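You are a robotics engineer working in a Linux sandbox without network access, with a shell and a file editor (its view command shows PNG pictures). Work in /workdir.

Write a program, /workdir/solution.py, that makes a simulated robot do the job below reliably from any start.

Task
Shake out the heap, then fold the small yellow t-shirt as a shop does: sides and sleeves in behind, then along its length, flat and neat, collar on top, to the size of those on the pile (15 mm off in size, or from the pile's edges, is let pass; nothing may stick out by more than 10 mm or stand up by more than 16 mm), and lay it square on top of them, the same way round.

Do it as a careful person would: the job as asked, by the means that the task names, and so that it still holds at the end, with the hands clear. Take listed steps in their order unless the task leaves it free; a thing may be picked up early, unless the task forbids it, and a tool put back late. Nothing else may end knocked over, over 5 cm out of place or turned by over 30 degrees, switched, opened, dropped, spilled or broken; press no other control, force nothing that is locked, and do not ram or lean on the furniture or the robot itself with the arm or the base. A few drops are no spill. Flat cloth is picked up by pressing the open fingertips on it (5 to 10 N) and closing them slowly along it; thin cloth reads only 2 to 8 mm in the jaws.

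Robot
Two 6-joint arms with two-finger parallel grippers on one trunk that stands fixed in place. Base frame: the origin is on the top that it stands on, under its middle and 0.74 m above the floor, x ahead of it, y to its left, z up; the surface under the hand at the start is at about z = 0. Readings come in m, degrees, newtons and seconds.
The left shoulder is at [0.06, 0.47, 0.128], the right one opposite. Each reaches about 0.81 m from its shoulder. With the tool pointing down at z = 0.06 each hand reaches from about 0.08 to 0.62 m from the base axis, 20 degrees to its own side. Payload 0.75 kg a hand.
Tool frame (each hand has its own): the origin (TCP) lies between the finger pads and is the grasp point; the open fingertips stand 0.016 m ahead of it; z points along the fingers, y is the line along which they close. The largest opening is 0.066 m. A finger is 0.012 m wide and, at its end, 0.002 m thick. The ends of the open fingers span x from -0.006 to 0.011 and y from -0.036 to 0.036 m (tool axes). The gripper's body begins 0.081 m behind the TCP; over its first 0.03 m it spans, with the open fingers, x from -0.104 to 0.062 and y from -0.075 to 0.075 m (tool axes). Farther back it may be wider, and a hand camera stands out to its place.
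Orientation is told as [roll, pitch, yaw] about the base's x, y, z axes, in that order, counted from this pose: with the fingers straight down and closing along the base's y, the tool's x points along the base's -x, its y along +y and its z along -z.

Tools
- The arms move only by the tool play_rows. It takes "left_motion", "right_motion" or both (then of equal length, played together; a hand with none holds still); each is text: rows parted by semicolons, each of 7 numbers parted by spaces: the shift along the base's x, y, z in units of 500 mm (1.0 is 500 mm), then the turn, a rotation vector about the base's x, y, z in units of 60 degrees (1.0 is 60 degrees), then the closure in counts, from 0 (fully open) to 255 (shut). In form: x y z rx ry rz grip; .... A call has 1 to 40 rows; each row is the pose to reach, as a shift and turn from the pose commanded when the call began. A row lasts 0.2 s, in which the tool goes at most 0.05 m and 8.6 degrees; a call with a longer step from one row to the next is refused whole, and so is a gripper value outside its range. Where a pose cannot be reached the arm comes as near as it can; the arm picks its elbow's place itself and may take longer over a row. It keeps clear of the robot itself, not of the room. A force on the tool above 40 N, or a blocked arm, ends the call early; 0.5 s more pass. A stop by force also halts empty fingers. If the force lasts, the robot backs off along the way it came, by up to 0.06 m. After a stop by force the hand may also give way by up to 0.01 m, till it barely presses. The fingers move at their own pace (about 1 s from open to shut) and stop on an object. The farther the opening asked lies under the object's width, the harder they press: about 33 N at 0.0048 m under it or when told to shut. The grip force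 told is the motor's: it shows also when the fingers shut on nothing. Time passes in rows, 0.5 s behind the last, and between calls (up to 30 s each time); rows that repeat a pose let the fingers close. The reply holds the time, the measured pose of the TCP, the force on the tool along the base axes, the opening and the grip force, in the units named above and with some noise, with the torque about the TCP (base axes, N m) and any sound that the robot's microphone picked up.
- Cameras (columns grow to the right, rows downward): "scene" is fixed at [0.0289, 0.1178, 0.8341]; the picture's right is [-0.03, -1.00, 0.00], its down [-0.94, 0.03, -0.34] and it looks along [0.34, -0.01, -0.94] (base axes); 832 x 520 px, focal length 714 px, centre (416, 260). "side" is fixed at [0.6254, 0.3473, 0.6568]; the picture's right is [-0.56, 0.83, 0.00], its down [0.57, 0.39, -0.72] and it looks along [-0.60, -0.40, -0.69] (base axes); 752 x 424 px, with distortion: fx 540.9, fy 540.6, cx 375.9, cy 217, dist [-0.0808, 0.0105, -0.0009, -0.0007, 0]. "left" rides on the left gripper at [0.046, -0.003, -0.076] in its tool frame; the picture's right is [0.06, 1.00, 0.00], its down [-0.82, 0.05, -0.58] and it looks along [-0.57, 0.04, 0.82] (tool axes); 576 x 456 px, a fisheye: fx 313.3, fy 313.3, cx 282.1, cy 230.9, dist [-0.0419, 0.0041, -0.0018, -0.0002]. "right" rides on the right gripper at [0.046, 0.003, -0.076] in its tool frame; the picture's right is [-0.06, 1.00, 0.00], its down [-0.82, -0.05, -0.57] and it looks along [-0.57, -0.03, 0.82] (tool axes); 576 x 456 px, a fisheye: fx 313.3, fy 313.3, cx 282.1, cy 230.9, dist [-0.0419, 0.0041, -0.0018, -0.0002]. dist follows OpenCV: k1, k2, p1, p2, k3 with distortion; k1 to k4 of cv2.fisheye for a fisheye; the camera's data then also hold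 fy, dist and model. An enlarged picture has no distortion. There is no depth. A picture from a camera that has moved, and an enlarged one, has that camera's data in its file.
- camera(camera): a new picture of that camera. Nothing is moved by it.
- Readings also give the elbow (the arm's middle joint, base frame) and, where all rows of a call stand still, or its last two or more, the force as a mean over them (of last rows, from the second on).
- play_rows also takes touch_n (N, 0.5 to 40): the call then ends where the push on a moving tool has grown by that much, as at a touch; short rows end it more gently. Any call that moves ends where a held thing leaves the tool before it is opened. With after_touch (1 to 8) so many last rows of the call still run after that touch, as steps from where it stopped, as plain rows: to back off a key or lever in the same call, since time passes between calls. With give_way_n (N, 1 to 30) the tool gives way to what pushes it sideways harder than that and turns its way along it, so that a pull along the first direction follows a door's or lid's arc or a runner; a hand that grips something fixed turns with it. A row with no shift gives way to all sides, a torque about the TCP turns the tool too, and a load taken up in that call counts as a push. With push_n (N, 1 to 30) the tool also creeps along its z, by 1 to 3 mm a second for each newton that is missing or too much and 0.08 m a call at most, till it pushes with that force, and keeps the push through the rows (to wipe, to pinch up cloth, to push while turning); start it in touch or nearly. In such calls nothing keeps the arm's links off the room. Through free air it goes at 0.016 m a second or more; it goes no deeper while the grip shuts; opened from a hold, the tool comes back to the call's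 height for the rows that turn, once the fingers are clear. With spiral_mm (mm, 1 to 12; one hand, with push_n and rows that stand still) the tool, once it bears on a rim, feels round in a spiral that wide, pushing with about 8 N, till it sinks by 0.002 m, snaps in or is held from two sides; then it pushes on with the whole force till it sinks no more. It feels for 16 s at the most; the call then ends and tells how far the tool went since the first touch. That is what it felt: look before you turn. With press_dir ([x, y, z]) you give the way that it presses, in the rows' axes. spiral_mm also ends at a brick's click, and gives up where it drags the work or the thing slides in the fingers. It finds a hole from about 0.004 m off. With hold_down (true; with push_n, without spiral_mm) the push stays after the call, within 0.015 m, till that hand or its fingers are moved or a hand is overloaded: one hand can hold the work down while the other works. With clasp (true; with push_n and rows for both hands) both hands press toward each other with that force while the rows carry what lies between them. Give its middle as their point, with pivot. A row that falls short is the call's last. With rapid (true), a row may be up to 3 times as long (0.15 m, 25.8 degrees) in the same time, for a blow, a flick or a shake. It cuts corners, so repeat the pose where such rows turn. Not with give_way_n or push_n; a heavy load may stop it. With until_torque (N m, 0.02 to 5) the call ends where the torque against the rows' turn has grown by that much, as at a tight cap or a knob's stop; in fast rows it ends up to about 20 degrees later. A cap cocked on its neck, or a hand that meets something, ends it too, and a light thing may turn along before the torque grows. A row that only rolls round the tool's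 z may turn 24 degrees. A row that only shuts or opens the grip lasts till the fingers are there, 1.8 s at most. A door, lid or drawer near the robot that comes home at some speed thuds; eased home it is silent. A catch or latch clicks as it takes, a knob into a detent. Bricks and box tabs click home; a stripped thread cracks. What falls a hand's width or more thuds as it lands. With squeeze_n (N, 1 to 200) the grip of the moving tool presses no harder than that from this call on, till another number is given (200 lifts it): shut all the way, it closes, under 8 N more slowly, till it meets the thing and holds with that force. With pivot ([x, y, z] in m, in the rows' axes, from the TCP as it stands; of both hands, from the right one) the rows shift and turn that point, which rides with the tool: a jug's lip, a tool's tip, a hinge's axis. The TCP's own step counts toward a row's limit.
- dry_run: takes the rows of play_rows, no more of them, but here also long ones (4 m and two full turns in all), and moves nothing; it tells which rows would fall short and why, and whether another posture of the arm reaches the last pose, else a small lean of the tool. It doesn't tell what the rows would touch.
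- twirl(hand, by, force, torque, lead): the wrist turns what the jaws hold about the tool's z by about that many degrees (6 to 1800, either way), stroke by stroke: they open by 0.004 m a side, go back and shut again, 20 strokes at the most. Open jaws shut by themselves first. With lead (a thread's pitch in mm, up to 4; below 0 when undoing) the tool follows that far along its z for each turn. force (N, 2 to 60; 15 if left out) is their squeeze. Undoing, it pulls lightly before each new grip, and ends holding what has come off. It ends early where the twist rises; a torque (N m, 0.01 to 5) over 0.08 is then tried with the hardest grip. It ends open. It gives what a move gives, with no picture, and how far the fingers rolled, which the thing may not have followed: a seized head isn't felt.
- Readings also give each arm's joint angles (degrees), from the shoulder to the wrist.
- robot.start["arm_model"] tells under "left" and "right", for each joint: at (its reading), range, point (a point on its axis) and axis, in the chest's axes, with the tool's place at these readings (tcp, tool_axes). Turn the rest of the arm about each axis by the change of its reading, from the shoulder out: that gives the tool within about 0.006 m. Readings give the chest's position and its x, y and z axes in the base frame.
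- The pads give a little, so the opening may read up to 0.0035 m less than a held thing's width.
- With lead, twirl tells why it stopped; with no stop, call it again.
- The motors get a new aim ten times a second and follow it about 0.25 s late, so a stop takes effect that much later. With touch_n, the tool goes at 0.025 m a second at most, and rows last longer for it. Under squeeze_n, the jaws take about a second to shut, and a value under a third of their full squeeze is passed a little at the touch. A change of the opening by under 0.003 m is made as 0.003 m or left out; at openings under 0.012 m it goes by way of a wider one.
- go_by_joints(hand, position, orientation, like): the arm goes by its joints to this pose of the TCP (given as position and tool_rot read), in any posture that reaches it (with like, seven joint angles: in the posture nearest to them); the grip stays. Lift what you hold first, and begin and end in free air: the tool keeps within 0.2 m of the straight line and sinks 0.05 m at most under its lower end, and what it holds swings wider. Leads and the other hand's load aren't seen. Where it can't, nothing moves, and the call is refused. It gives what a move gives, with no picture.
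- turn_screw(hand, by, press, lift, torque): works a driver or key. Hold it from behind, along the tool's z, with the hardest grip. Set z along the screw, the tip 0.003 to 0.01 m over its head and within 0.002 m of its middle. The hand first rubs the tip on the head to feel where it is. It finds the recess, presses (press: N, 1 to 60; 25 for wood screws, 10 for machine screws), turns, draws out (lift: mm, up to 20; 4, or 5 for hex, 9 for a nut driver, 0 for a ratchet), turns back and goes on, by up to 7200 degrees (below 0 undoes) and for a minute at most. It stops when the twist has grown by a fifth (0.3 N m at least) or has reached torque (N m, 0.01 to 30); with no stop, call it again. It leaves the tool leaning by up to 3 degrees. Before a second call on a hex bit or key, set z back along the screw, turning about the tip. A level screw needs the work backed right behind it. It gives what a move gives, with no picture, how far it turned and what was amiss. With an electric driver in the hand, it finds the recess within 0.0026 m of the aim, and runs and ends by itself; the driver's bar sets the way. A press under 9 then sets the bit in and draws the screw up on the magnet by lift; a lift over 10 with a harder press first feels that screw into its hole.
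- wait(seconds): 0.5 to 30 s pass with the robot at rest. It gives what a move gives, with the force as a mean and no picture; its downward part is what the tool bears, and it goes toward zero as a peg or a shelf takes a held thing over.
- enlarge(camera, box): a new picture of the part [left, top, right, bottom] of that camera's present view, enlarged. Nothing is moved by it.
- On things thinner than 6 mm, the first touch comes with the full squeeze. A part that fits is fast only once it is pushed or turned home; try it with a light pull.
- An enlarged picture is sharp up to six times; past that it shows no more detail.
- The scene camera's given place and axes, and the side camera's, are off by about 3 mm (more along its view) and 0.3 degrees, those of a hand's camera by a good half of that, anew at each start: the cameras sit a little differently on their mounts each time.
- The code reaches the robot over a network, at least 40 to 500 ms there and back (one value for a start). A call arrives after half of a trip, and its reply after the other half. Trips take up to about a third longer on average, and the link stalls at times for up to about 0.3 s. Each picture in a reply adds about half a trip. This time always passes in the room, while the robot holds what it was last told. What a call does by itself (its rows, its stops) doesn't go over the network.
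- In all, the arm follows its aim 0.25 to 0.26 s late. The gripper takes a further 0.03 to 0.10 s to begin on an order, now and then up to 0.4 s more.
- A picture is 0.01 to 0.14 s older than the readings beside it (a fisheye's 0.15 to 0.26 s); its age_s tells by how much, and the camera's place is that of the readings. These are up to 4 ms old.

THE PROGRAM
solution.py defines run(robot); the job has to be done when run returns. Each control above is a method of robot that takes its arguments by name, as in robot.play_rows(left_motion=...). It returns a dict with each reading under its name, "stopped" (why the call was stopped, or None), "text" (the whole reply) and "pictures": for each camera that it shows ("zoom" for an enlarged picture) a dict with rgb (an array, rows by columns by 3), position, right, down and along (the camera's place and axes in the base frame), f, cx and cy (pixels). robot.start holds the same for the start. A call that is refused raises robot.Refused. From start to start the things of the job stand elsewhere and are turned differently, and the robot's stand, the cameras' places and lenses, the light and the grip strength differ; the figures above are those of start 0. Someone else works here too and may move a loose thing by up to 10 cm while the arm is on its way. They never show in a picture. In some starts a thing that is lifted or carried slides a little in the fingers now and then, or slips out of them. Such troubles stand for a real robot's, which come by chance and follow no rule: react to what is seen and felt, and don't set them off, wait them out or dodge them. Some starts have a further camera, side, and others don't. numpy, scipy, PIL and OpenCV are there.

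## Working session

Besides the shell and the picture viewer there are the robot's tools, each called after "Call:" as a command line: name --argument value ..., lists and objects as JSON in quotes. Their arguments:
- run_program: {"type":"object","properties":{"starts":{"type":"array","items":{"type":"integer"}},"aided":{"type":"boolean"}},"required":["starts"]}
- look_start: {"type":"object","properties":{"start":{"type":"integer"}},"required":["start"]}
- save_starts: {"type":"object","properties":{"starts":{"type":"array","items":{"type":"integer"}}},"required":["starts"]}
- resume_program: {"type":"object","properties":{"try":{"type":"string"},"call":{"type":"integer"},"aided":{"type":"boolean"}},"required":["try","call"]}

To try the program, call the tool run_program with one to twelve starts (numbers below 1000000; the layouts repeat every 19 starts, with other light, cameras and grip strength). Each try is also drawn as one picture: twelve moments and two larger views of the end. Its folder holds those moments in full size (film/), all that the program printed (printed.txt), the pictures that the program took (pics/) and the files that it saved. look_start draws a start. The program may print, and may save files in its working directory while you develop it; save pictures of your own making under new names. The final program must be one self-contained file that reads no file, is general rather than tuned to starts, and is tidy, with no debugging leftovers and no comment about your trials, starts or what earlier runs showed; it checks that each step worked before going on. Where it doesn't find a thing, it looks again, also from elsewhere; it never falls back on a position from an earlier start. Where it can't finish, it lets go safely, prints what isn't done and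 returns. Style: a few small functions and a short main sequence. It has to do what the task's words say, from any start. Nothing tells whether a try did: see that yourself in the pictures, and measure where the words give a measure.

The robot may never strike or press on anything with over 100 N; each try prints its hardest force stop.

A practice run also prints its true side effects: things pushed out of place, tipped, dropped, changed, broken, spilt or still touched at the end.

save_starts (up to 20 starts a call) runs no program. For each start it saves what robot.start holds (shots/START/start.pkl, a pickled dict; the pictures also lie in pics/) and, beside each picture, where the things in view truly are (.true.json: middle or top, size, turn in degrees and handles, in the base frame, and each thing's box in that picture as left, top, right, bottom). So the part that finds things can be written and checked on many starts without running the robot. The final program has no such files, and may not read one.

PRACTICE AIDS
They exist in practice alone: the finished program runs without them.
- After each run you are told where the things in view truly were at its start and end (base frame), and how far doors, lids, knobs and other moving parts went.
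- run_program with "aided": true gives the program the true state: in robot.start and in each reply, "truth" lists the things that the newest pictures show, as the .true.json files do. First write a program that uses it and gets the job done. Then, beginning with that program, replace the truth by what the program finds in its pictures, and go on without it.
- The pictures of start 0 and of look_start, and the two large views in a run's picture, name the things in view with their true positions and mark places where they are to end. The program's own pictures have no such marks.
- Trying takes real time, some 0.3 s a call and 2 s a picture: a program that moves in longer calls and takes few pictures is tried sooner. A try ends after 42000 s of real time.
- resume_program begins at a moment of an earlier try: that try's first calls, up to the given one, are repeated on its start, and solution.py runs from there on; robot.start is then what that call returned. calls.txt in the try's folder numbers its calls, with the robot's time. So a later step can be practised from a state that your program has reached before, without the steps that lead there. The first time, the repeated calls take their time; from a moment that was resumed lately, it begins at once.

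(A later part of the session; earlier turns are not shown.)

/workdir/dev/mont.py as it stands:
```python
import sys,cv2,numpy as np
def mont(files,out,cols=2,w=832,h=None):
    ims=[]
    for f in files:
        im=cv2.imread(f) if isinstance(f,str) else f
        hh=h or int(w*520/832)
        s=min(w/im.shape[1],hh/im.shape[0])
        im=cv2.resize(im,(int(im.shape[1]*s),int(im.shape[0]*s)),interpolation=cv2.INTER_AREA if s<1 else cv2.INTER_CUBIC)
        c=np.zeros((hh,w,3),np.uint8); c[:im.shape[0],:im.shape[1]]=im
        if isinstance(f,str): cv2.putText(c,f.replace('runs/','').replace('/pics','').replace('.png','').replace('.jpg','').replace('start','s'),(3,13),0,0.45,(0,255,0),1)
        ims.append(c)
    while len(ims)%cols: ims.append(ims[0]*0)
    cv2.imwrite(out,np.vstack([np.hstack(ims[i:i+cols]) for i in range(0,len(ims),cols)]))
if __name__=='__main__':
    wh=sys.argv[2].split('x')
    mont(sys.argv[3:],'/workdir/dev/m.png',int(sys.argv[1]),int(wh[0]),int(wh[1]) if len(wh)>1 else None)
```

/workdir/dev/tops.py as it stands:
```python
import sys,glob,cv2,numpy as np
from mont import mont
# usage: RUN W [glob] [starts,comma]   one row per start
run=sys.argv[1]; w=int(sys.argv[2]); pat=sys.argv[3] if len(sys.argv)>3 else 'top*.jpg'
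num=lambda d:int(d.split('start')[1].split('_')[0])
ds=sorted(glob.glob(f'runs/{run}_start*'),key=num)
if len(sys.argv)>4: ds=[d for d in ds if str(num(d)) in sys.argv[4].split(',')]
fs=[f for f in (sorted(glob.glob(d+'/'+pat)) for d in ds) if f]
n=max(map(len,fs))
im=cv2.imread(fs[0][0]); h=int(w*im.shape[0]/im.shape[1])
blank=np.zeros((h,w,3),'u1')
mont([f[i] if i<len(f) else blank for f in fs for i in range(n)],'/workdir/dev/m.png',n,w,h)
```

Call:
run_program --starts '[1900,1920,1941,1961,1983,2003,2023,2043,2064,2084,2106,2127]' --aided true

```text
start 1900: the program ran to its end; ended at 166 s after 64 calls; force stops 0; side effects: none; picture: runs/016_start1900/film.png
truly, at the start (base frame, m): small yellow t-shirt middle [0.334, 0.095, 0.023], its own corners (two of the hem, then the upper outer ends) [[0.269, 0.031, 0.002], [0.36, 0.019, 0.014], [0.426, 0.051, 0.01], [0.25, 0.163, 0.001]], the middle of its top edge [0.441, 0.124, 0.013], 24% lying open; lens fluid bottle middle [0.345, -0.217, 0.037], turned -90.0 degrees; white dropper nozzle middle [0.275, -0.217, 0.014], turned 90.0 degrees; blue dropper cap middle [0.21, -0.217, 0.01], turned 90.0 degrees; folded green t-shirt middle [0.339, 0.412, 0.03], turned -125.0 degrees; folded orange t-shirt middle [0.34, 0.416, 0.01], turned -128.0 degrees; green tray middle [0.515, -0.31, 0.011], turned -90.0 degrees; red cloth middle [0.301, -0.399, 0.017], its own corners [[0.217, -0.335, 0.01], [0.269, -0.381, 0.001], [0.283, -0.527, 0.001], [0.403, -0.385, 0.001]], 29% lying open
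truly, at the end (base frame, m): small yellow t-shirt middle [0.464, 0.071, 0.007], its own corners (two of the hem, then the upper outer ends) [[0.434, 0.104, 0.002], [0.561, 0.259, 0.022], [0.277, 0.192, 0.007], [0.543, -0.156, 0.009]], the middle of its top edge [0.345, -0.037, 0.002], 72% lying open; folded green t-shirt middle [0.339, 0.412, 0.03], turned -125.0 degrees; blue dropper cap middle [0.21, -0.217, 0.01], turned 90.0 degrees; folded orange t-shirt middle [0.34, 0.416, 0.01], turned -128.0 degrees; white dropper nozzle middle [0.275, -0.217, 0.014], turned 90.0 degrees; red cloth middle [0.301, -0.399, 0.017], its own corners [[0.217, -0.335, 0.01], [0.269, -0.381, 0.001], [0.283, -0.527, 0.001], [0.403, -0.385, 0.001]], 29% lying open; lens fluid bottle middle [0.345, -0.217, 0.037], turned -90.0 degrees; green tray middle [0.515, -0.31, 0.011], turned -90.0 degrees

start 1920: the program ran to its end; ended at 195 s after 83 calls; force stops 0; side effects: none; picture: runs/016_start1920/film.png
truly, at the start (base frame, m): small yellow t-shirt middle [0.339, 0.095, 0.025], its own corners (two of the hem, then the upper outer ends) [[0.325, 0.123, 0.001], [0.249, 0.149, 0.002], [0.296, 0.164, 0.005], [0.379, 0.049, 0.008]], the middle of its top edge [0.332, 0.203, 0.002], 25% lying open; lens fluid bottle middle [0.345, -0.217, 0.037], turned -90.0 degrees; white dropper nozzle middle [0.275, -0.217, 0.014], turned 90.0 degrees; blue dropper cap middle [0.21, -0.217, 0.01], turned 90.0 degrees; green tray middle [0.515, -0.31, 0.011], turned -90.0 degrees; folded green t-shirt middle [0.355, 0.475, 0.03], turned -114.0 degrees; red cloth middle [0.301, -0.399, 0.017], its own corners [[0.217, -0.335, 0.01], [0.269, -0.381, 0.001],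 [0.283, -0.527, 0.001], [0.403, -0.385, 0.001]], 29% lying open; folded orange t-shirt middle [0.358, 0.477, 0.01], turned -116.0 degrees
truly, at the end (base frame, m): small yellow t-shirt middle [0.498, 0.083, 0.012], its own corners (two of the hem, then the upper outer ends) [[0.551, 0.223, 0.022], [0.35, 0.096, 0.002], [0.518, -0.142, 0.003], [0.431, 0.16, 0.012]], the middle of its top edge [0.524, -0.037, 0.002], 39% lying open; folded green t-shirt middle [0.355, 0.475, 0.03], turned -114.0 degrees; blue dropper cap middle [0.21, -0.217, 0.01], turned 90.0 degrees; folded orange t-shirt middle [0.358, 0.477, 0.01], turned -116.0 degrees; white dropper nozzle middle [0.275, -0.217, 0.014], turned 90.0 degrees; red cloth middle [0.301, -0.399, 0.017], its own corners [[0.217, -0.335, 0.01], [0.269, -0.381, 0.001], [0.283, -0.527, 0.001], [0.403, -0.385, 0.001]], 29% lying open; lens fluid bottle middle [0.345, -0.217, 0.037], turned -90.0 degrees; green tray middle [0.515, -0.31, 0.011], turned -90.0 degrees

start 1941: the program ran to its end; ended at 171 s after 85 calls; force stops 0; side effects: prop tee is still touched; picture: runs/016_start1941/film.png
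truly, at the start (base frame, m): small yellow t-shirt middle [0.335, 0.115, 0.023], its own corners (two of the hem, then the upper outer ends) [[0.392, 0.186, 0.002], [0.3, 0.188, 0.015], [0.238, 0.148, 0.01], [0.426, 0.058, 0.001]], the middle of its top edge [0.231, 0.073, 0.013], 24% lying open; lens fluid bottle middle [0.345, -0.217, 0.037], turned -90.0 degrees; white dropper nozzle middle [0.275, -0.217, 0.014], turned 90.0 degrees; blue dropper cap middle [0.21, -0.217, 0.01], turned 90.0 degrees; folded green t-shirt middle [0.324, 0.409, 0.03], turned -105.0 degrees; folded orange t-shirt middle [0.328, 0.412, 0.01], turned -108.0 degrees; green tray middle [0.515, -0.31, 0.011], turned -90.0 degrees; red cloth middle [0.301, -0.399, 0.017], its own corners [[0.217, -0.335, 0.01], [0.269, -0.381, 0.001], [0.283, -0.527, 0.001], [0.404, -0.385, 0.001]], 29% lying open
truly, at the end (base frame, m): small yellow t-shirt middle [0.333, 0.003, 0.007], its own corners (two of the hem, then the upper outer ends) [[0.138, 0.04, 0.002], [0.143, -0.033, 0.002], [0.432, 0.048, 0.001], [0.416, -0.012, 0.005]], the middle of its top edge [0.5, 0.0, 0.003], 50% lying open; lens fluid bottle middle [0.345, -0.217, 0.037], turned -90.0 degrees; white dropper nozzle middle [0.275, -0.217, 0.014], turned 90.0 degrees; green tray middle [0.515, -0.31, 0.011], turned -90.0 degrees; blue dropper cap middle [0.21, -0.217, 0.01], turned 90.0 degrees; folded green t-shirt middle [0.324, 0.409, 0.03], turned -105.0 degrees; folded orange t-shirt middle [0.328, 0.412, 0.01], turned -108.0 degrees; red cloth middle [0.301, -0.399, 0.017], its own corners [[0.217, -0.335, 0.01], [0.269, -0.381, 0.001], [0.283, -0.527, 0.001], [0.404, -0.385, 0.001]], 29% lying open

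start 1961: the program ran to its end; ended at 186 s after 74 calls; force stops 0; side effects: none; picture: runs/016_start1961/film.png
truly, at the start (base frame, m): small yellow t-shirt middle [0.331, 0.096, 0.023], its own corners (two of the hem, then the upper outer ends) [[0.251, 0.052, 0.002], [0.336, 0.016, 0.015], [0.409, 0.028, 0.01], [0.268, 0.183, 0.001]], the middle of its top edge [0.443, 0.095, 0.013], 24% lying open; lens fluid bottle middle [0.345, -0.217, 0.037], turned -90.0 degrees; white dropper nozzle middle [0.275, -0.217, 0.014], turned 90.0 degrees; blue dropper cap middle [0.21, -0.217, 0.01], turned 90.0 degrees; folded green t-shirt middle [0.398, 0.423, 0.03], turned -64.0 degrees; folded orange t-shirt middle [0.399, 0.433, 0.01], turned -67.0 degrees; green tray middle [0.515, -0.31, 0.011], turned -90.0 degrees; red cloth middle [0.301, -0.399, 0.017], its own corners [[0.217, -0.335, 0.01], [0.269, -0.381, 0.001], [0.283, -0.527, 0.001], [0.403, -0.385, 0.001]], 29% lying open
truly, at the end (base frame, m): small yellow t-shirt middle [0.492, 0.053, 0.009], its own corners (two of the hem, then the upper outer ends) [[0.535, 0.225, 0.013], [0.39, 0.132, 0.002], [0.469, -0.144, 0.014], [0.34, 0.12, 0.008]], the middle of its top edge [0.456, -0.089, 0.01], 49% lying open; blue dropper cap middle [0.21, -0.217, 0.01], turned 90.0 degrees; folded green t-shirt middle [0.398, 0.423, 0.03], turned -64.0 degrees; white dropper nozzle middle [0.275, -0.217, 0.014], turned 90.0 degrees; folded orange t-shirt middle [0.399, 0.433, 0.01], turned -67.0 degrees; red cloth middle [0.301, -0.399, 0.017], its own corners [[0.217, -0.335, 0.01], [0.269, -0.381, 0.001], [0.283, -0.527, 0.001], [0.403, -0.385, 0.001]], 29% lying open; lens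 fluid bottle middle [0.345, -0.217, 0.037], turned -90.0 degrees; green tray middle [0.515, -0.31, 0.011], turned -90.0 degrees; nylon glide ring middle [0.12, -0.645, 0.006], turned 90.0 degrees

start 1983: the program ran to its end; ended at 93 s after 36 calls; force stops 0; side effects: prop tee is still touched; picture: runs/016_start1983/film.png
truly, at the start (base frame, m): small yellow t-shirt middle [0.337, 0.096, 0.023], its own corners (two of the hem, then the upper outer ends) [[0.302, 0.012, 0.002], [0.391, 0.035, 0.015], [0.441, 0.091, 0.01], [0.234, 0.125, 0.001]], the middle of its top edge [0.426, 0.164, 0.013], 24% lying open; lens fluid bottle middle [0.345, -0.217, 0.037], turned -90.0 degrees; white dropper nozzle middle [0.275, -0.217, 0.014], turned 90.0 degrees; blue dropper cap middle [0.21, -0.217, 0.01], turned 90.0 degrees; folded green t-shirt middle [0.415, 0.385, 0.03], turned -104.0 degrees; folded orange t-shirt middle [0.42, 0.389, 0.01], turned -106.0 degrees; green tray middle [0.515, -0.31, 0.011], turned -90.0 degrees
truly, at the end (base frame, m): small yellow t-shirt middle [0.34, 0.038, 0.005], its own corners (two of the hem, then the upper outer ends) [[0.16, 0.169, 0.002], [0.163, -0.078, 0.002], [0.421, -0.132, 0.007], [0.412, 0.234, 0.006]], the middle of its top edge [0.516, 0.036, 0.002], 89% lying open; blue dropper cap middle [0.21, -0.217, 0.01], turned 90.0 degrees; white dropper nozzle middle [0.275, -0.217, 0.014], turned 90.0 degrees; lens fluid bottle middle [0.345, -0.217, 0.037], turned -90.0 degrees; green tray middle [0.515, -0.31, 0.011], turned -90.0 degrees; red cloth middle [0.301, -0.399, 0.017], its own corners [[0.217, -0.335, 0.01], [0.269, -0.381, 0.001], [0.283, -0.527, 0.001], [0.404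, -0.385, 0.001]], 29% lying open; folded green t-shirt middle [0.415, 0.385, 0.03], turned -104.0 degrees; folded orange t-shirt middle [0.42, 0.389, 0.01], turned -106.0 degrees

start 2003: the program ran to its end; ended at 179 s after 74 calls; force stops 0; side effects: none; picture: runs/016_start2003/film.png
truly, at the start (base frame, m): small yellow t-shirt middle [0.33, 0.115, 0.025], its own corners (two of the hem, then the upper outer ends) [[0.347, 0.089, 0.001], [0.426, 0.074, 0.002], [0.382, 0.052, 0.005], [0.283, 0.154, 0.008]], the middle of its top edge [0.352, 0.009, 0.002], 25% lying open; folded green t-shirt middle [0.417, 0.479, 0.03], turned -89.0 degrees; folded orange t-shirt middle [0.423, 0.485, 0.01], turned -92.0 degrees; lens fluid bottle middle [0.345, -0.217, 0.037], turned -90.0 degrees; white dropper nozzle middle [0.275, -0.217, 0.014], turned 90.0 degrees; blue dropper cap middle [0.21, -0.217, 0.01], turned 90.0 degrees; red cloth middle [0.301, -0.399, 0.017], its own corners [[0.217, -0.335, 0.01], [0.269, -0.381, 0.001], [0.283, -0.527, 0.001], [0.403, -0.385, 0.001]], 29% lying open; green tray middle [0.515, -0.31, 0.011], turned -90.0 degrees
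truly, at the end (base frame, m): small yellow t-shirt middle [0.432, 0.063, 0.005], its own corners (two of the hem, then the upper outer ends) [[0.256, 0.206, 0.002], [0.26, -0.08, 0.008], [0.513, -0.155, 0.016], [0.521, 0.278, 0.013]], the middle of its top edge [0.434, 0.06, 0.011], 71% lying open; blue dropper cap middle [0.21, -0.217, 0.01], turned 90.0 degrees; folded green t-shirt middle [0.417, 0.479, 0.03], turned -89.0 degrees; white dropper nozzle middle [0.275, -0.217, 0.014], turned 90.0 degrees; lens fluid bottle middle [0.345, -0.217, 0.037], turned -90.0 degrees; folded orange t-shirt middle [0.423, 0.485, 0.01], turned -92.0 degrees; red cloth middle [0.301, -0.399, 0.017], its own corners [[0.217, -0.335, 0.01], [0.269, -0.381, 0.001], [0.283, -0.527, 0.001], [0.403, -0.385, 0.001]], 29% lying open; green tray middle [0.515, -0.31, 0.011], turned -90.0 degrees; nylon glide ring middle [0.12, -0.645, 0.006], turned 90.0 degrees

start 2023: the program ran to its end; ended at 216 s after 85 calls; force stops 0; side effects: none; picture: runs/016_start2023/film.png
truly, at the start (base frame, m): small yellow t-shirt middle [0.341, 0.098, 0.023], its own corners (two of the hem, then the upper outer ends) [[0.347, 0.007, 0.002], [0.416, 0.067, 0.014], [0.436, 0.138, 0.01], [0.236, 0.079, 0.001]], the middle of its top edge [0.391, 0.198, 0.013], 24% lying open; lens fluid bottle middle [0.345, -0.217, 0.037], turned -90.0 degrees; folded green t-shirt middle [0.323, 0.438, 0.03], turned -79.0 degrees; white dropper nozzle middle [0.275, -0.217, 0.014], turned 90.0 degrees; folded orange t-shirt middle [0.327, 0.448, 0.01], turned -81.0 degrees; blue dropper cap middle [0.21, -0.217, 0.01], turned 90.0 degrees; green tray middle [0.515, -0.31,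 0.011], turned -90.0 degrees; red cloth middle [0.301, -0.399, 0.017], its own corners [[0.217, -0.335, 0.01], [0.269, -0.381, 0.001], [0.283, -0.527, 0.001], [0.403, -0.385, 0.001]], 29% lying open
truly, at the end (base frame, m): small yellow t-shirt middle [0.475, 0.061, 0.008], its own corners (two of the hem, then the upper outer ends) [[0.386, 0.102, 0.002], [0.549, 0.217, 0.021], [0.317, 0.17, 0.009], [0.522, -0.105, 0.001]], the middle of its top edge [0.396, -0.048, 0.002], 55% lying open; folded green t-shirt middle [0.323, 0.438, 0.03], turned -79.0 degrees; folded orange t-shirt middle [0.327, 0.448, 0.01], turned -81.0 degrees; blue dropper cap middle [0.21, -0.217, 0.01], turned 90.0 degrees; white dropper nozzle middle [0.275, -0.217, 0.014], turned 90.0 degrees; red cloth middle [0.301, -0.399, 0.017], its own corners [[0.217, -0.335, 0.01], [0.269, -0.381, 0.001], [0.283, -0.527, 0.001], [0.403, -0.385, 0.001]], 29% lying open; lens fluid bottle middle [0.345, -0.217, 0.037], turned -90.0 degrees; green tray middle [0.515, -0.31, 0.011], turned -90.0 degrees; nylon glide ring middle [0.12, -0.645, 0.006], turned 90.0 degrees

start 2043: the program ran to its end; ended at 173 s after 71 calls; force stops 0; side effects: none; picture: runs/016_start2043/film.png
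truly, at the start (base frame, m): small yellow t-shirt middle [0.345, 0.106, 0.023], its own corners (two of the hem, then the upper outer ends) [[0.421, 0.056, 0.002], [0.414, 0.148, 0.015], [0.369, 0.206, 0.01], [0.296, 0.01, 0.001]], the middle of its top edge [0.294, 0.205, 0.013], 24% lying open; lens fluid bottle middle [0.345, -0.217, 0.037], turned -90.0 degrees; white dropper nozzle middle [0.275, -0.217, 0.014], turned 90.0 degrees; blue dropper cap middle [0.21, -0.217, 0.01], turned 90.0 degrees; folded green t-shirt middle [0.396, 0.43, 0.03], turned -60.0 degrees; folded orange t-shirt middle [0.397, 0.437, 0.01], turned -62.0 degrees; green tray middle [0.515, -0.31, 0.011], turned -90.0 degrees; red cloth middle [0.301, -0.399, 0.017], its own corners [[0.217, -0.335, 0.01], [0.269, -0.381, 0.001], [0.283, -0.527, 0.001], [0.404, -0.385, 0.001]], 29% lying open
truly, at the end (base frame, m): small yellow t-shirt middle [0.31, 0.053, 0.005], its own corners (two of the hem, then the upper outer ends) [[0.168, 0.194, 0.006], [0.133, -0.071, 0.002], [0.412, -0.166, 0.009], [0.377, 0.221, 0.008]], the middle of its top edge [0.483, 0.06, 0.002], 87% lying open; blue dropper cap middle [0.21, -0.217, 0.01], turned 90.0 degrees; folded green t-shirt middle [0.396, 0.43, 0.03], turned -60.0 degrees; white dropper nozzle middle [0.275, -0.217, 0.014], turned 90.0 degrees; folded orange t-shirt middle [0.397, 0.437, 0.01], turned -62.0 degrees; red cloth middle [0.301, -0.399, 0.017], its own corners [[0.217, -0.335, 0.01], [0.269, -0.381, 0.001], [0.283, -0.527, 0.001], [0.404, -0.385, 0.001]], 29% lying open; lens fluid bottle middle [0.345, -0.217, 0.037], turned -90.0 degrees; green tray middle [0.515, -0.31, 0.011], turned -90.0 degrees

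start 2064: the program ran to its end; ended at 198 s after 81 calls; force stops 0; side effects: none; picture: runs/016_start2064/film.png
truly, at the start (base frame, m): small yellow t-shirt middle [0.329, 0.098, 0.023], its own corners (two of the hem, then the upper outer ends) [[0.239, 0.079, 0.002], [0.31, 0.019, 0.014], [0.383, 0.01, 0.01], [0.294, 0.199, 0.001]], the middle of its top edge [0.435, 0.064, 0.013], 24% lying open; lens fluid bottle middle [0.345, -0.217, 0.037], turned -90.0 degrees; white dropper nozzle middle [0.275, -0.217, 0.014], turned 90.0 degrees; blue dropper cap middle [0.21, -0.217, 0.01], turned 90.0 degrees; folded green t-shirt middle [0.322, 0.454, 0.03], turned -95.0 degrees; green tray middle [0.515, -0.31, 0.011], turned -90.0 degrees; folded orange t-shirt middle [0.327, 0.458, 0.01], turned -97.0 degrees; red cloth middle [0.301, -0.399, 0.017], its own corners [[0.217, -0.335, 0.01], [0.269, -0.381, 0.001], [0.283, -0.527, 0.001], [0.404, -0.385, 0.001]], 29% lying open
truly, at the end (base frame, m): small yellow t-shirt middle [0.45, 0.081, 0.007], its own corners (two of the hem, then the upper outer ends) [[0.347, 0.087, 0.008], [0.553, 0.239, 0.025], [0.29, 0.205, 0.007], [0.526, -0.135, 0.007]], the middle of its top edge [0.35, -0.022, 0.002], 60% lying open; folded green t-shirt middle [0.322, 0.454, 0.03], turned -95.0 degrees; folded orange t-shirt middle [0.327, 0.458, 0.01], turned -97.0 degrees; blue dropper cap middle [0.21, -0.217, 0.01], turned 90.0 degrees; white dropper nozzle middle [0.275, -0.217, 0.014], turned 90.0 degrees; red cloth middle [0.301, -0.399, 0.017], its own corners [[0.217, -0.335, 0.01], [0.269, -0.381, 0.001], [0.283, -0.527, 0.001], [0.404, -0.385, 0.001]], 29% lying open; lens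 fluid bottle middle [0.345, -0.217, 0.037], turned -90.0 degrees; green tray middle [0.515, -0.31, 0.011], turned -90.0 degrees

start 2084: the program ran to its end; ended at 316 s after 139 calls; force stops 0; side effects: none; picture: runs/016_start2084/film.png
truly, at the start (base frame, m): small yellow t-shirt middle [0.325, 0.111, 0.025], its own corners (two of the hem, then the upper outer ends) [[0.354, 0.097, 0.001], [0.43, 0.124, 0.002], [0.402, 0.083, 0.005], [0.266, 0.122, 0.008]], the middle of its top edge [0.397, 0.03, 0.002], 25% lying open; folded green t-shirt middle [0.416, 0.441, 0.03], turned -122.0 degrees; folded orange t-shirt middle [0.417, 0.446, 0.01], turned -124.0 degrees; lens fluid bottle middle [0.345, -0.217, 0.037], turned -90.0 degrees; white dropper nozzle middle [0.275, -0.217, 0.014], turned 90.0 degrees; blue dropper cap middle [0.21, -0.217, 0.01], turned 90.0 degrees; red cloth middle [0.301, -0.399, 0.017], its own corners [[0.217, -0.335, 0.01], [0.269, -0.381, 0.001], [0.283, -0.527, 0.001], [0.403, -0.385, 0.001]], 29% lying open; green tray middle [0.515, -0.31, 0.011], turned -90.0 degrees
truly, at the end (base frame, m): small yellow t-shirt middle [0.332, 0.43, 0.04], its own corners (two of the hem, then the upper outer ends) [[0.204, 0.356, 0.003], [0.421, 0.304, 0.015], [0.398, 0.47, 0.042], [0.216, 0.462, 0.013]], the middle of its top edge [0.384, 0.462, 0.074], 36% lying open; blue dropper cap middle [0.21, -0.217, 0.01], turned 90.0 degrees; white dropper nozzle middle [0.275, -0.217, 0.014], turned 90.0 degrees; red cloth middle [0.301, -0.399, 0.017], its own corners [[0.217, -0.335, 0.01], [0.269, -0.381, 0.001], [0.283, -0.527, 0.001], [0.403, -0.385, 0.001]], 29% lying open; lens fluid bottle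 middle [0.345, -0.217, 0.037], turned -90.0 degrees; green tray middle [0.515, -0.31, 0.011], turned -90.0 degrees; folded green t-shirt middle [0.416, 0.441, 0.03], turned -122.0 degrees; folded orange t-shirt middle [0.417, 0.446, 0.01], turned -124.0 degrees

start 2106: the program ran to its end; ended at 184 s after 71 calls; force stops 0; side effects: none; picture: runs/016_start2106/film.png
truly, at the start (base frame, m): small yellow t-shirt middle [0.346, 0.108, 0.025], its own corners (two of the hem, then the upper outer ends) [[0.316, 0.096, 0.001], [0.286, 0.022, 0.002], [0.274, 0.07, 0.005], [0.394, 0.145, 0.008]], the middle of its top edge [0.237, 0.109, 0.002], 25% lying open; lens fluid bottle middle [0.345, -0.217, 0.037], turned -90.0 degrees; white dropper nozzle middle [0.275, -0.217, 0.014], turned 90.0 degrees; blue dropper cap middle [0.21, -0.217, 0.01], turned 90.0 degrees; green tray middle [0.515, -0.31, 0.011], turned -90.0 degrees; folded green t-shirt middle [0.434, 0.465, 0.03], turned -114.0 degrees; red cloth middle [0.301, -0.399, 0.017], its own corners [[0.217, -0.335, 0.01], [0.269, -0.381, 0.001], [0.283, -0.527, 0.001], [0.403, -0.385, 0.001]], 29% lying open; folded orange t-shirt middle [0.437, 0.467, 0.01], turned -117.0 degrees
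truly, at the end (base frame, m): small yellow t-shirt middle [0.478, 0.065, 0.01], its own corners (two of the hem, then the upper outer ends) [[0.402, -0.096, 0.002], [0.514, -0.119, 0.002], [0.533, 0.065, 0.001], [0.346, 0.114, 0.007]], the middle of its top edge [0.513, 0.259, 0.004], 55% lying open; blue dropper cap middle [0.21, -0.217, 0.01], turned 90.0 degrees; white dropper nozzle middle [0.275, -0.217, 0.014], turned 90.0 degrees; folded green t-shirt middle [0.434, 0.465, 0.03], turned -114.0 degrees; red cloth middle [0.301, -0.399, 0.017], its own corners [[0.217, -0.335, 0.01], [0.269, -0.381, 0.001], [0.283, -0.527, 0.001], [0.403, -0.385, 0.001]], 29% lying open; lens fluid bottle middle [0.345, -0.217, 0.037], turned -90.0 degrees; folded orange t-shirt middle [0.437, 0.467, 0.01], turned -117.0 degrees; green tray middle [0.515, -0.31, 0.011], turned -90.0 degrees

start 2127: the program ran to its end; ended at 306 s after 132 calls; force stops 0; side effects: prop pile was pushed out of place; picture: runs/016_start2127/film.png
truly, at the start (base frame, m): small yellow t-shirt middle [0.342, 0.097, 0.025], its own corners (two of the hem, then the upper outer ends) [[0.32, 0.119, 0.001], [0.24, 0.121, 0.002], [0.28, 0.15, 0.005], [0.394, 0.065, 0.008]], the middle of its top edge [0.303, 0.197, 0.002], 25% lying open; lens fluid bottle middle [0.345, -0.217, 0.037], turned -90.0 degrees; folded green t-shirt middle [0.339, 0.39, 0.03], turned -105.0 degrees; white dropper nozzle middle [0.275, -0.217, 0.014], turned 90.0 degrees; folded orange t-shirt middle [0.343, 0.393, 0.01], turned -107.0 degrees; blue dropper cap middle [0.21, -0.217, 0.01], turned 90.0 degrees; green tray middle [0.515, -0.31, 0.011], turned -90.0 degrees; red cloth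 middle [0.301, -0.399, 0.017], its own corners [[0.217, -0.335, 0.01], [0.269, -0.381, 0.001], [0.283, -0.527, 0.001], [0.404, -0.385, 0.001]], 29% lying open
truly, at the end (base frame, m): small yellow t-shirt middle [0.259, 0.193, 0.05], its own corners (two of the hem, then the upper outer ends) [[0.254, 0.188, 0.05], [0.318, 0.137, 0.046], [0.262, 0.129, 0.057], [0.279, 0.202, 0.042]], the middle of its top edge [0.348, 0.183, 0.045], 29% lying open; blue dropper cap middle [0.21, -0.217, 0.01], turned 90.0 degrees; white dropper nozzle middle [0.275, -0.217, 0.014], turned 90.0 degrees; lens fluid bottle middle [0.345, -0.217, 0.037], turned -90.0 degrees; red cloth middle [0.301, -0.399, 0.017], its own corners [[0.217, -0.335, 0.01], [0.269, -0.381, 0.001], [0.283, -0.527, 0.001], [0.404, -0.385, 0.001]], 29% lying open; folded green t-shirt middle [0.307, 0.214, 0.03], turned -92.0 degrees; folded orange t-shirt middle [0.313, 0.219, 0.01], turned -95.0 degrees; green tray middle [0.515, -0.31, 0.011], turned -90.0 degrees
```

```bash
cd /workdir; grep -H -E 'MISHAP|!!' runs/016_*/log.txt | cut -c10-260; python3 dev/tops.py 016 160 'top0[0-8].jpg'
```

```text
start1900/log.txt:   MISHAP the shirt would not lie flat
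start1920/log.txt:   MISHAP the fingers caught no cloth
start1920/log.txt:   MISHAP the shirt would not lie flat
start1941/log.txt:   MISHAP the fingers caught no cloth
start1961/log.txt:   MISHAP the shirt would not lie flat
start1983/log.txt:   MISHAP the fingers caught no cloth
start1983/log.txt:   MISHAP the fingers caught no cloth
start2003/log.txt:   MISHAP the shirt would not lie flat
start2023/log.txt:   MISHAP the shirt would not lie flat
start2043/log.txt:#41 111.0s/1475 lift_hem/park | l [280,470,200] e[-77,-156,-44] F[-1,2,0] w25.4 | r [200,-300,200] e[-39,119,-43] F[-2,-4,-1] w24.8 !! the left upper arm leant on something, up to 20 N stopped in row 10 (left hand): the arm was block
start2043/log.txt:   MISHAP stopped in row 10 (left hand): the arm was blocked; the commanded pose is now the measured one
start2043/log.txt:#54 139.5s/1735 lift_hem/park | l [280,470,200] e[-87,-177,-46] F[0,3,0] w24.8 | r [200,-300,200] e[-44,129,-48] F[-1,-4,-2] w24.5 !! the left upper arm leant on something, up to 26 N stopped in row 9 (left hand): the arm was blocked
start2043/log.txt:   MISHAP stopped in row 9 (left hand): the arm was blocked; the commanded pose is now the measured one
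start2043/log.txt:   MISHAP the shirt would not lie flat
start2064/log.txt:   MISHAP the fingers caught no cloth
start2064/log.txt:   MISHAP the fingers caught no cloth
start2064/log.txt:   MISHAP the shirt would not lie flat
start2106/log.txt:   MISHAP the shirt would not lie flat
```

View /workdir/dev/m.png

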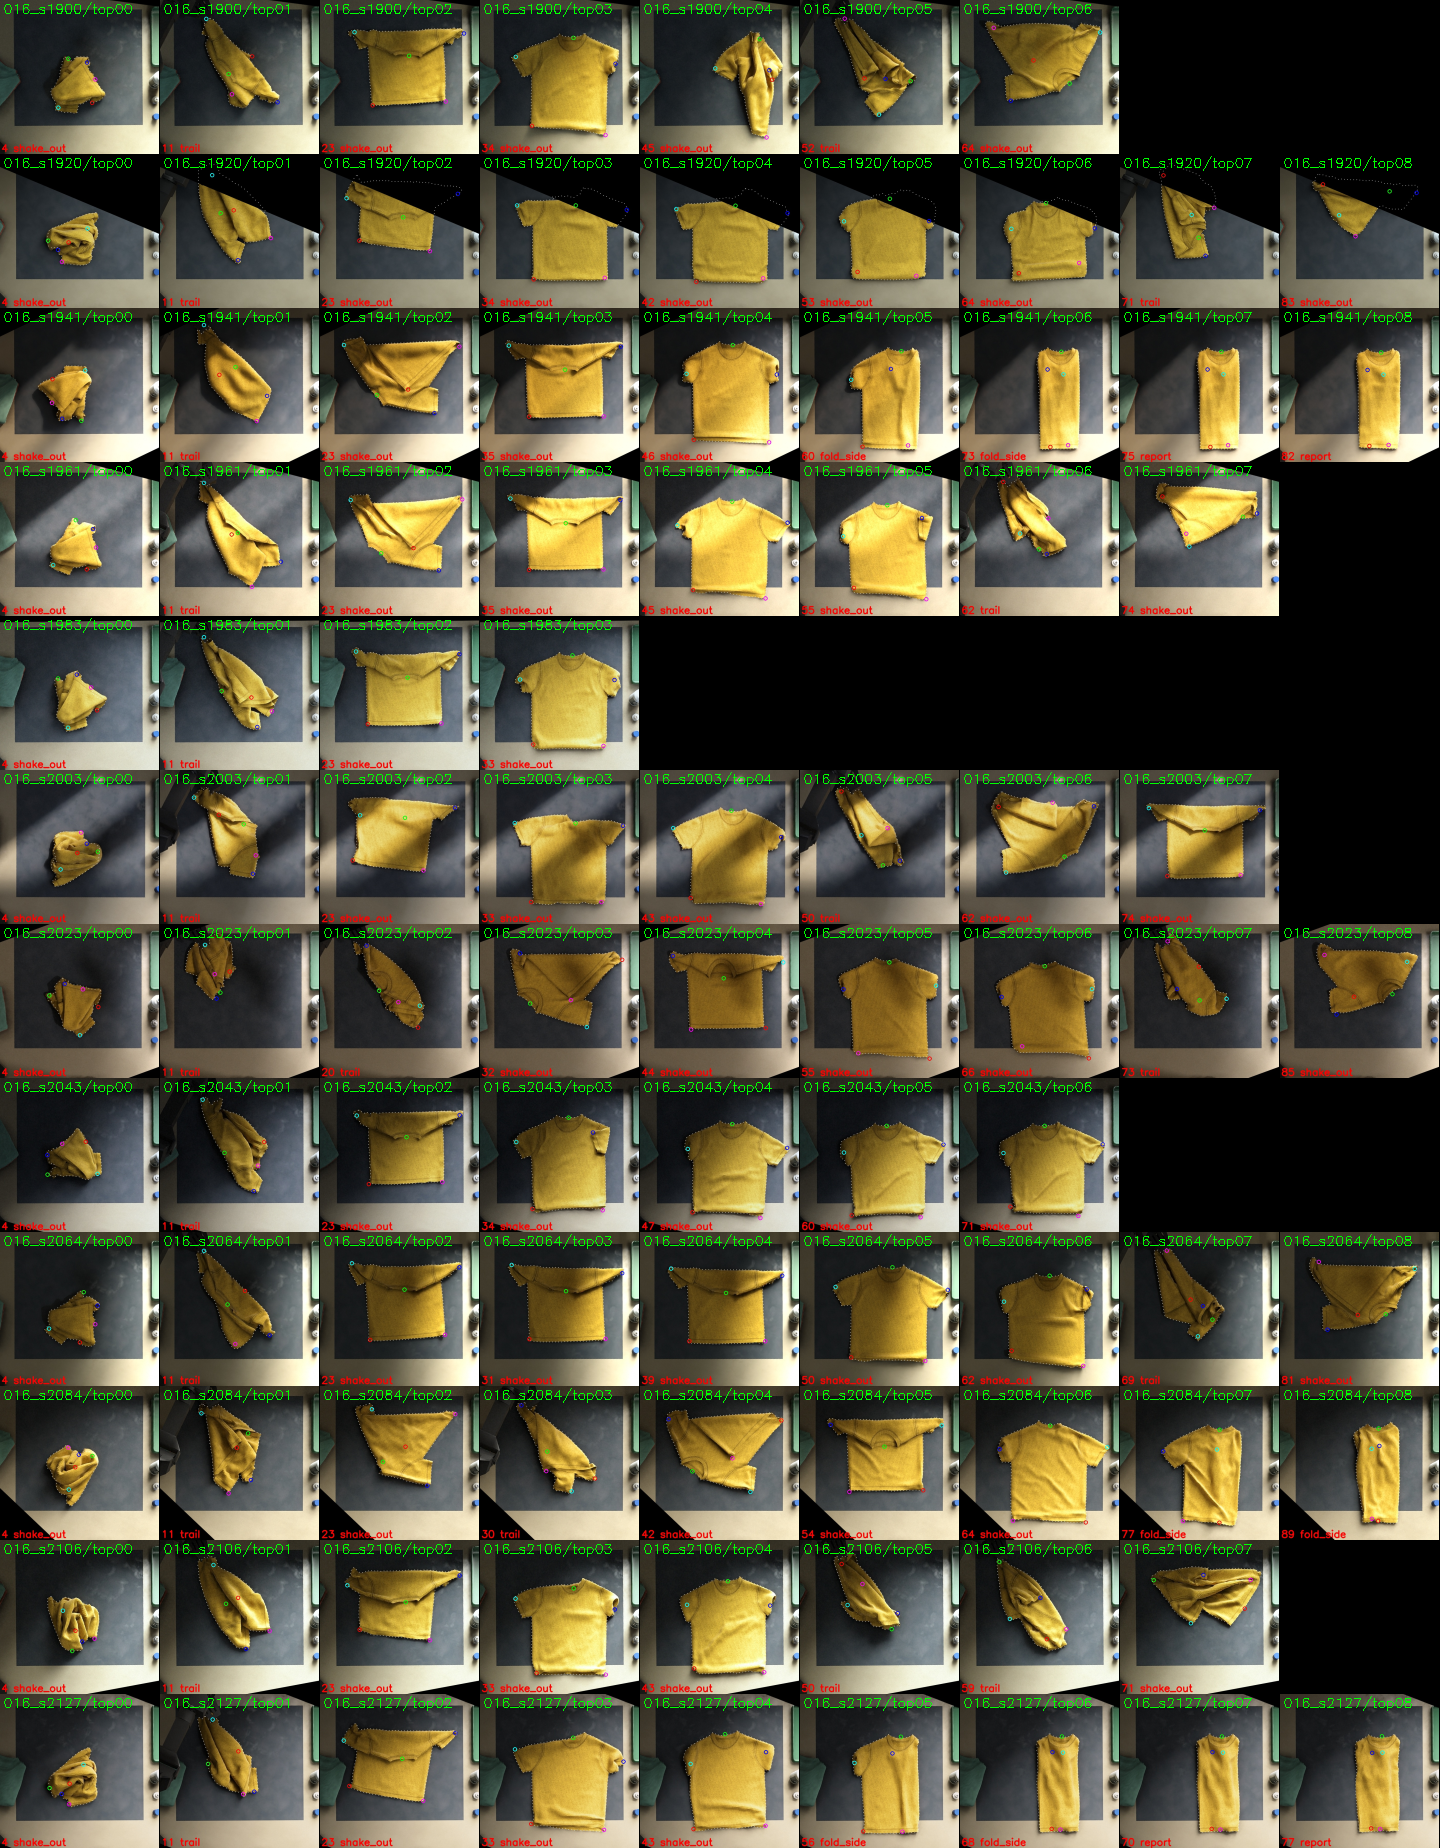

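```bash
cd /workdir; for s in 1983 1941; do tail -22 runs/016_start$s/log.txt | grep -v -E 'park|top[0-9]' | cut -c1-200; echo; done; grep -E 'pinch|MISHAP' runs/016_start2064/log.txt | sed -n 5,12p| cut -c1-200; grep -B3 -E 'caught' runs/016_start1920/log.txt | cut -c1-200; for s in 1900 1961 2003 2023 2064 2106 2127; do echo $s; grep ' fit' runs/016_start$s/log.txt | awk '$NF>0.1'; done
python3 dev/mont.py 4 400x387 runs/016_start1900/top03.jpg runs/016_start1961/top04.jpg runs/016_start1983/top03.jpg runs/016_start2003/top04.jpg runs/016_start2023/top05.jpg runs/016_start2064/top05.jpg runs/016_start2106/top04.jpg runs/016_start2127/top03.jpg
```

```text
   truth [[0.248,0.204,0.002],[0.251,-0.083,0.01],[0.521,-0.153,0.01],[0.531,0.25,0.008]] neck [0.429,0.049,0.006] open 0.73 top 0.033
   fit [0.628,0.07,1.392] [0.0,0.0,0.5,1.0,1.0] [0.629,0.069,1.203] [1.0,1.0] 0.089
#24 58.7s/708 lift_hem/pinch | l [265,188,3] e[0,1,1] F[0,1,7] w27.7 | r [271,-64,3] e[1,-2,-2] F[0,1,4] w28.2
#25 64.8s/828 shake_out/lift_hem/pinch | l [265,188,3] e[1,-2,0] F[0,-1,10] w3.1 | r [271,-64,3] e[1,1,-3] F[-1,-1,11] w3.2
#26 68.3s/890 lift_hem | l [514,172,320] e[6,0,-19] F[11,-6,6] w2.9 | r [514,-80,320] e[6,2,-32] F[3,4,-3] w3.1
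#27 72.3s/951 lift_hem | l [168,172,3] e[2,1,1] F[1,0,11] w2.9 | r [168,-80,3] e[4,2,-2] F[2,1,12] w3.1
#28 74.5s/998 shake_out/lift_hem/let_go | l [168,172,3] e[3,-1,2] F[2,-4,1] w35.9 | r [168,-80,3] e[-4,4,-2] F[-2,1,12] w35.5
   truth [[0.169,0.183,0.002],[0.163,-0.091,0.001],[0.42,-0.134,0.008],[0.422,0.234,0.006]] neck [0.516,0.03,0.002] open 0.93 top 0.03
   fit [0.532,0.036,-1.379] [1.0,1.0,0.467,1.0,0.875] [0.538,0.043,0.031] [1.0,1.0] 0.114
   FACE True [0.532,0.036,-1.379]
#35 86.9s/1037 fold_side/pinch | l [173,-28,3] e[0,0,1] F[-1,0,8] w29.9 | r [487,-42,3] e[-3,0,0] F[-2,-2,6] w29.9
#36 93.0s/1197 fold_sides/fold_side/pinch | l [173,-28,3] e[0,0,0] F[-1,2,10] w3.9 | r [487,-42,3] e[1,-2,-2] F[-6,-6,10] w0.0
   MISHAP the fingers caught no cloth
   MISHAP the fingers caught no cloth

   truth [[0.129,0.038,0.002],[0.136,-0.031,0.002],[0.43,0.049,0.001],[0.412,-0.013,0.004]] neck [0.499,-0.005,0.002] open 0.5 top 0.026
   strip [0.319,0.005,1.169] [0.398,0.167]
   profile [[0.082,-0.082],[0.079,-0.083],[0.077,-0.081],[0.079,-0.078],[0.077,-0.075]] neck [0.18,-0.014] own [[-0.189,0.037],[-0.184,-0.032],[0.112,0.042],[0.093,-0.02]]
   truth [[0.129,0.038,0.002],[0.136,-0.031,0.002],[0.43,0.049,0.001],[0.412,-0.013,0.004]] neck [0.499,-0.005,0.002] open 0.5 top 0.026
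   strip0 [0.318,0.005,1.071] [0.397,0.167]
   profile [[0.083,-0.083],[0.078,-0.082],[0.079,-0.08],[0.077,-0.076]] neck [0.18,-0.014] own [[-0.189,0.036],[-0.183,-0.033],[0.112,0.042],[0.093,-0.02]]
#77 159.4s/1869 pat | l [182,62,47] e[-1,5,-16] F[1,-1,-5] w43.0 | r [185,-57,47] e[-2,-7,-17] F[0,1,-4] w43.0
   truth [[0.133,0.042,0.002],[0.137,-0.033,0.002],[0.428,0.049,0.001],[0.411,-0.013,0.004]] neck [0.496,-0.004,0.002] open 0.51 top 0.024
   strip1 [0.316,0.008,0.0] [0.391,0.173]
   profile [[0.086,-0.086],[0.079,-0.085],[0.078,-0.085],[0.076,-0.082]] neck [0.18,-0.011] own [[-0.184,0.034],[-0.18,-0.041],[0.111,0.042],[0.094,-0.02]]
#84 169.0s/1892 fold_length/pinch | l [467,62,3] e[0,-1,2] F[2,1,8] w30.4 | r [467,-46,3] e[-2,-1,-2] F[0,1,4] w30.1
#85 171.0s/1973 fold_length/pinch | l [467,62,3] e[1,-4,2] F[-5,4,11] w3.2 | r [467,-46,3] e[0,4,-3] F[-7,-6,9] w0.0
   MISHAP the fingers caught no cloth

#24 57.4s/718 lift_hem/pinch | l [265,181,3] e[0,0,1] F[0,0,8] w28.0 | r [285,-76,3] e[1,-1,2] F[1,1,7] w27.5
#25 59.5s/762 shake_out/lift_hem/pinch | l [265,181,3] e[0,-3,1] F[0,-1,9] w0.0 | r [285,-76,3] e[-1,2,1] F[-1,0,11] w1.8
   MISHAP the fingers caught no cloth
#32 73.3s/839 lift_hem/pinch | l [266,183,3] e[0,0,0] F[0,0,7] w28.3 | r [270,-79,3] e[1,-1,2] F[1,1,9] w28.5
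#33 79.5s/937 shake_out/lift_hem/pinch | l [266,183,3] e[-2,-2,0] F[-2,0,10] w3.0 | r [270,-79,3] e[-1,2,1] F[0,0,9] w0.3
   MISHAP the fingers caught no cloth
#40 93.7s/1006 lift_hem/pinch | l [257,181,3] e[0,1,1] F[0,0,7] w28.3 | r [259,-77,3] e[1,1,2] F[1,0,8] w28.5
#41 99.8s/1199 shake_out/lift_hem/pinch | l [257,181,3] e[0,0,0] F[0,0,10] w4.0 | r [259,-77,3] e[-1,2,1] F[-1,-1,11] w2.5
   fit [0.56,0.039,-0.201] [0.088,0.556,0.867,1.0,1.0] [0.562,0.041,0.299] [1.0,1.0] 0.109
#35 81.0s/1020 lift_hem/pinch | l [204,169,3] e[0,-1,2] F[0,-1,8] w28.1 | r [203,-91,3] e[1,-1,1] F[1,0,7] w27.9
#36 82.6s/1054 shake_out/lift_hem/pinch | l [204,169,3] e[0,-2,2] F[0,0,11] w2.1 | r [203,-91,3] e[2,0,0] F[1,-3,11] w0.0
   MISHAP the fingers caught no cloth
1900
   fit [0.541,0.033,-1.926] [1.0,0.889,0.567,1.0,0.5] [0.549,0.021,-4.432] [1.0,1.0] 0.116
1961
   fit [0.534,0.032,-2.03] [1.0,1.0,0.8,1.0,0.625] [0.538,0.016,-4.88] [0.964,1.0] 0.117
   fit [0.518,0.056,2.214] [1.0,1.0,0.133,0.944,0.25] [0.539,0.036,-2.076] [0.964,0.833] 0.107
2003
   fit [0.535,0.046,0.414] [0.0,0.444,0.167,1.0,0.958] [0.535,0.045,0.285] [1.0,0.958] 0.107
   fit [0.531,0.034,-1.899] [0.618,1.0,0.767,1.0,1.0] [0.534,0.034,-2.019] [1.0,1.0] 0.116
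2023
   fit [0.541,0.049,1.502] [0.912,1.0,0.267,0.972,0.667] [0.543,0.029,-2.248] [1.0,0.958] 0.114
   fit [0.525,0.069,5.023] [1.0,1.0,0.267,0.917,0.167] [0.555,0.045,0.103] [0.964,0.792] 0.107
2064
   fit [0.549,0.035,-2.048] [0.971,1.0,1.0,1.0,1.0] [0.556,0.039,-0.921] [1.0,1.0] 0.118
   fit [0.511,0.044,-1.832] [1.0,1.0,0.133,0.889,0.0] [0.54,0.019,-6.299] [0.714,0.958] 0.104
2106
   fit [0.531,0.038,-1.053] [0.265,0.833,0.5,0.972,0.958] [0.531,0.042,-0.215] [0.964,0.958] 0.111
   fit [0.528,0.047,0.723] [1.0,1.0,0.2,0.972,0.5] [0.537,0.052,1.617] [1.0,0.958] 0.108
2127
   fit [0.528,0.026,-3.665] [0.441,0.667,0.6,0.944,0.958] [0.529,0.02,-4.581] [0.929,1.0] 0.113
   fit [0.528,0.06,3.055] [1.0,0.944,0.133,1.0,1.0] [0.531,0.061,3.361] [1.0,1.0] 0.109
```

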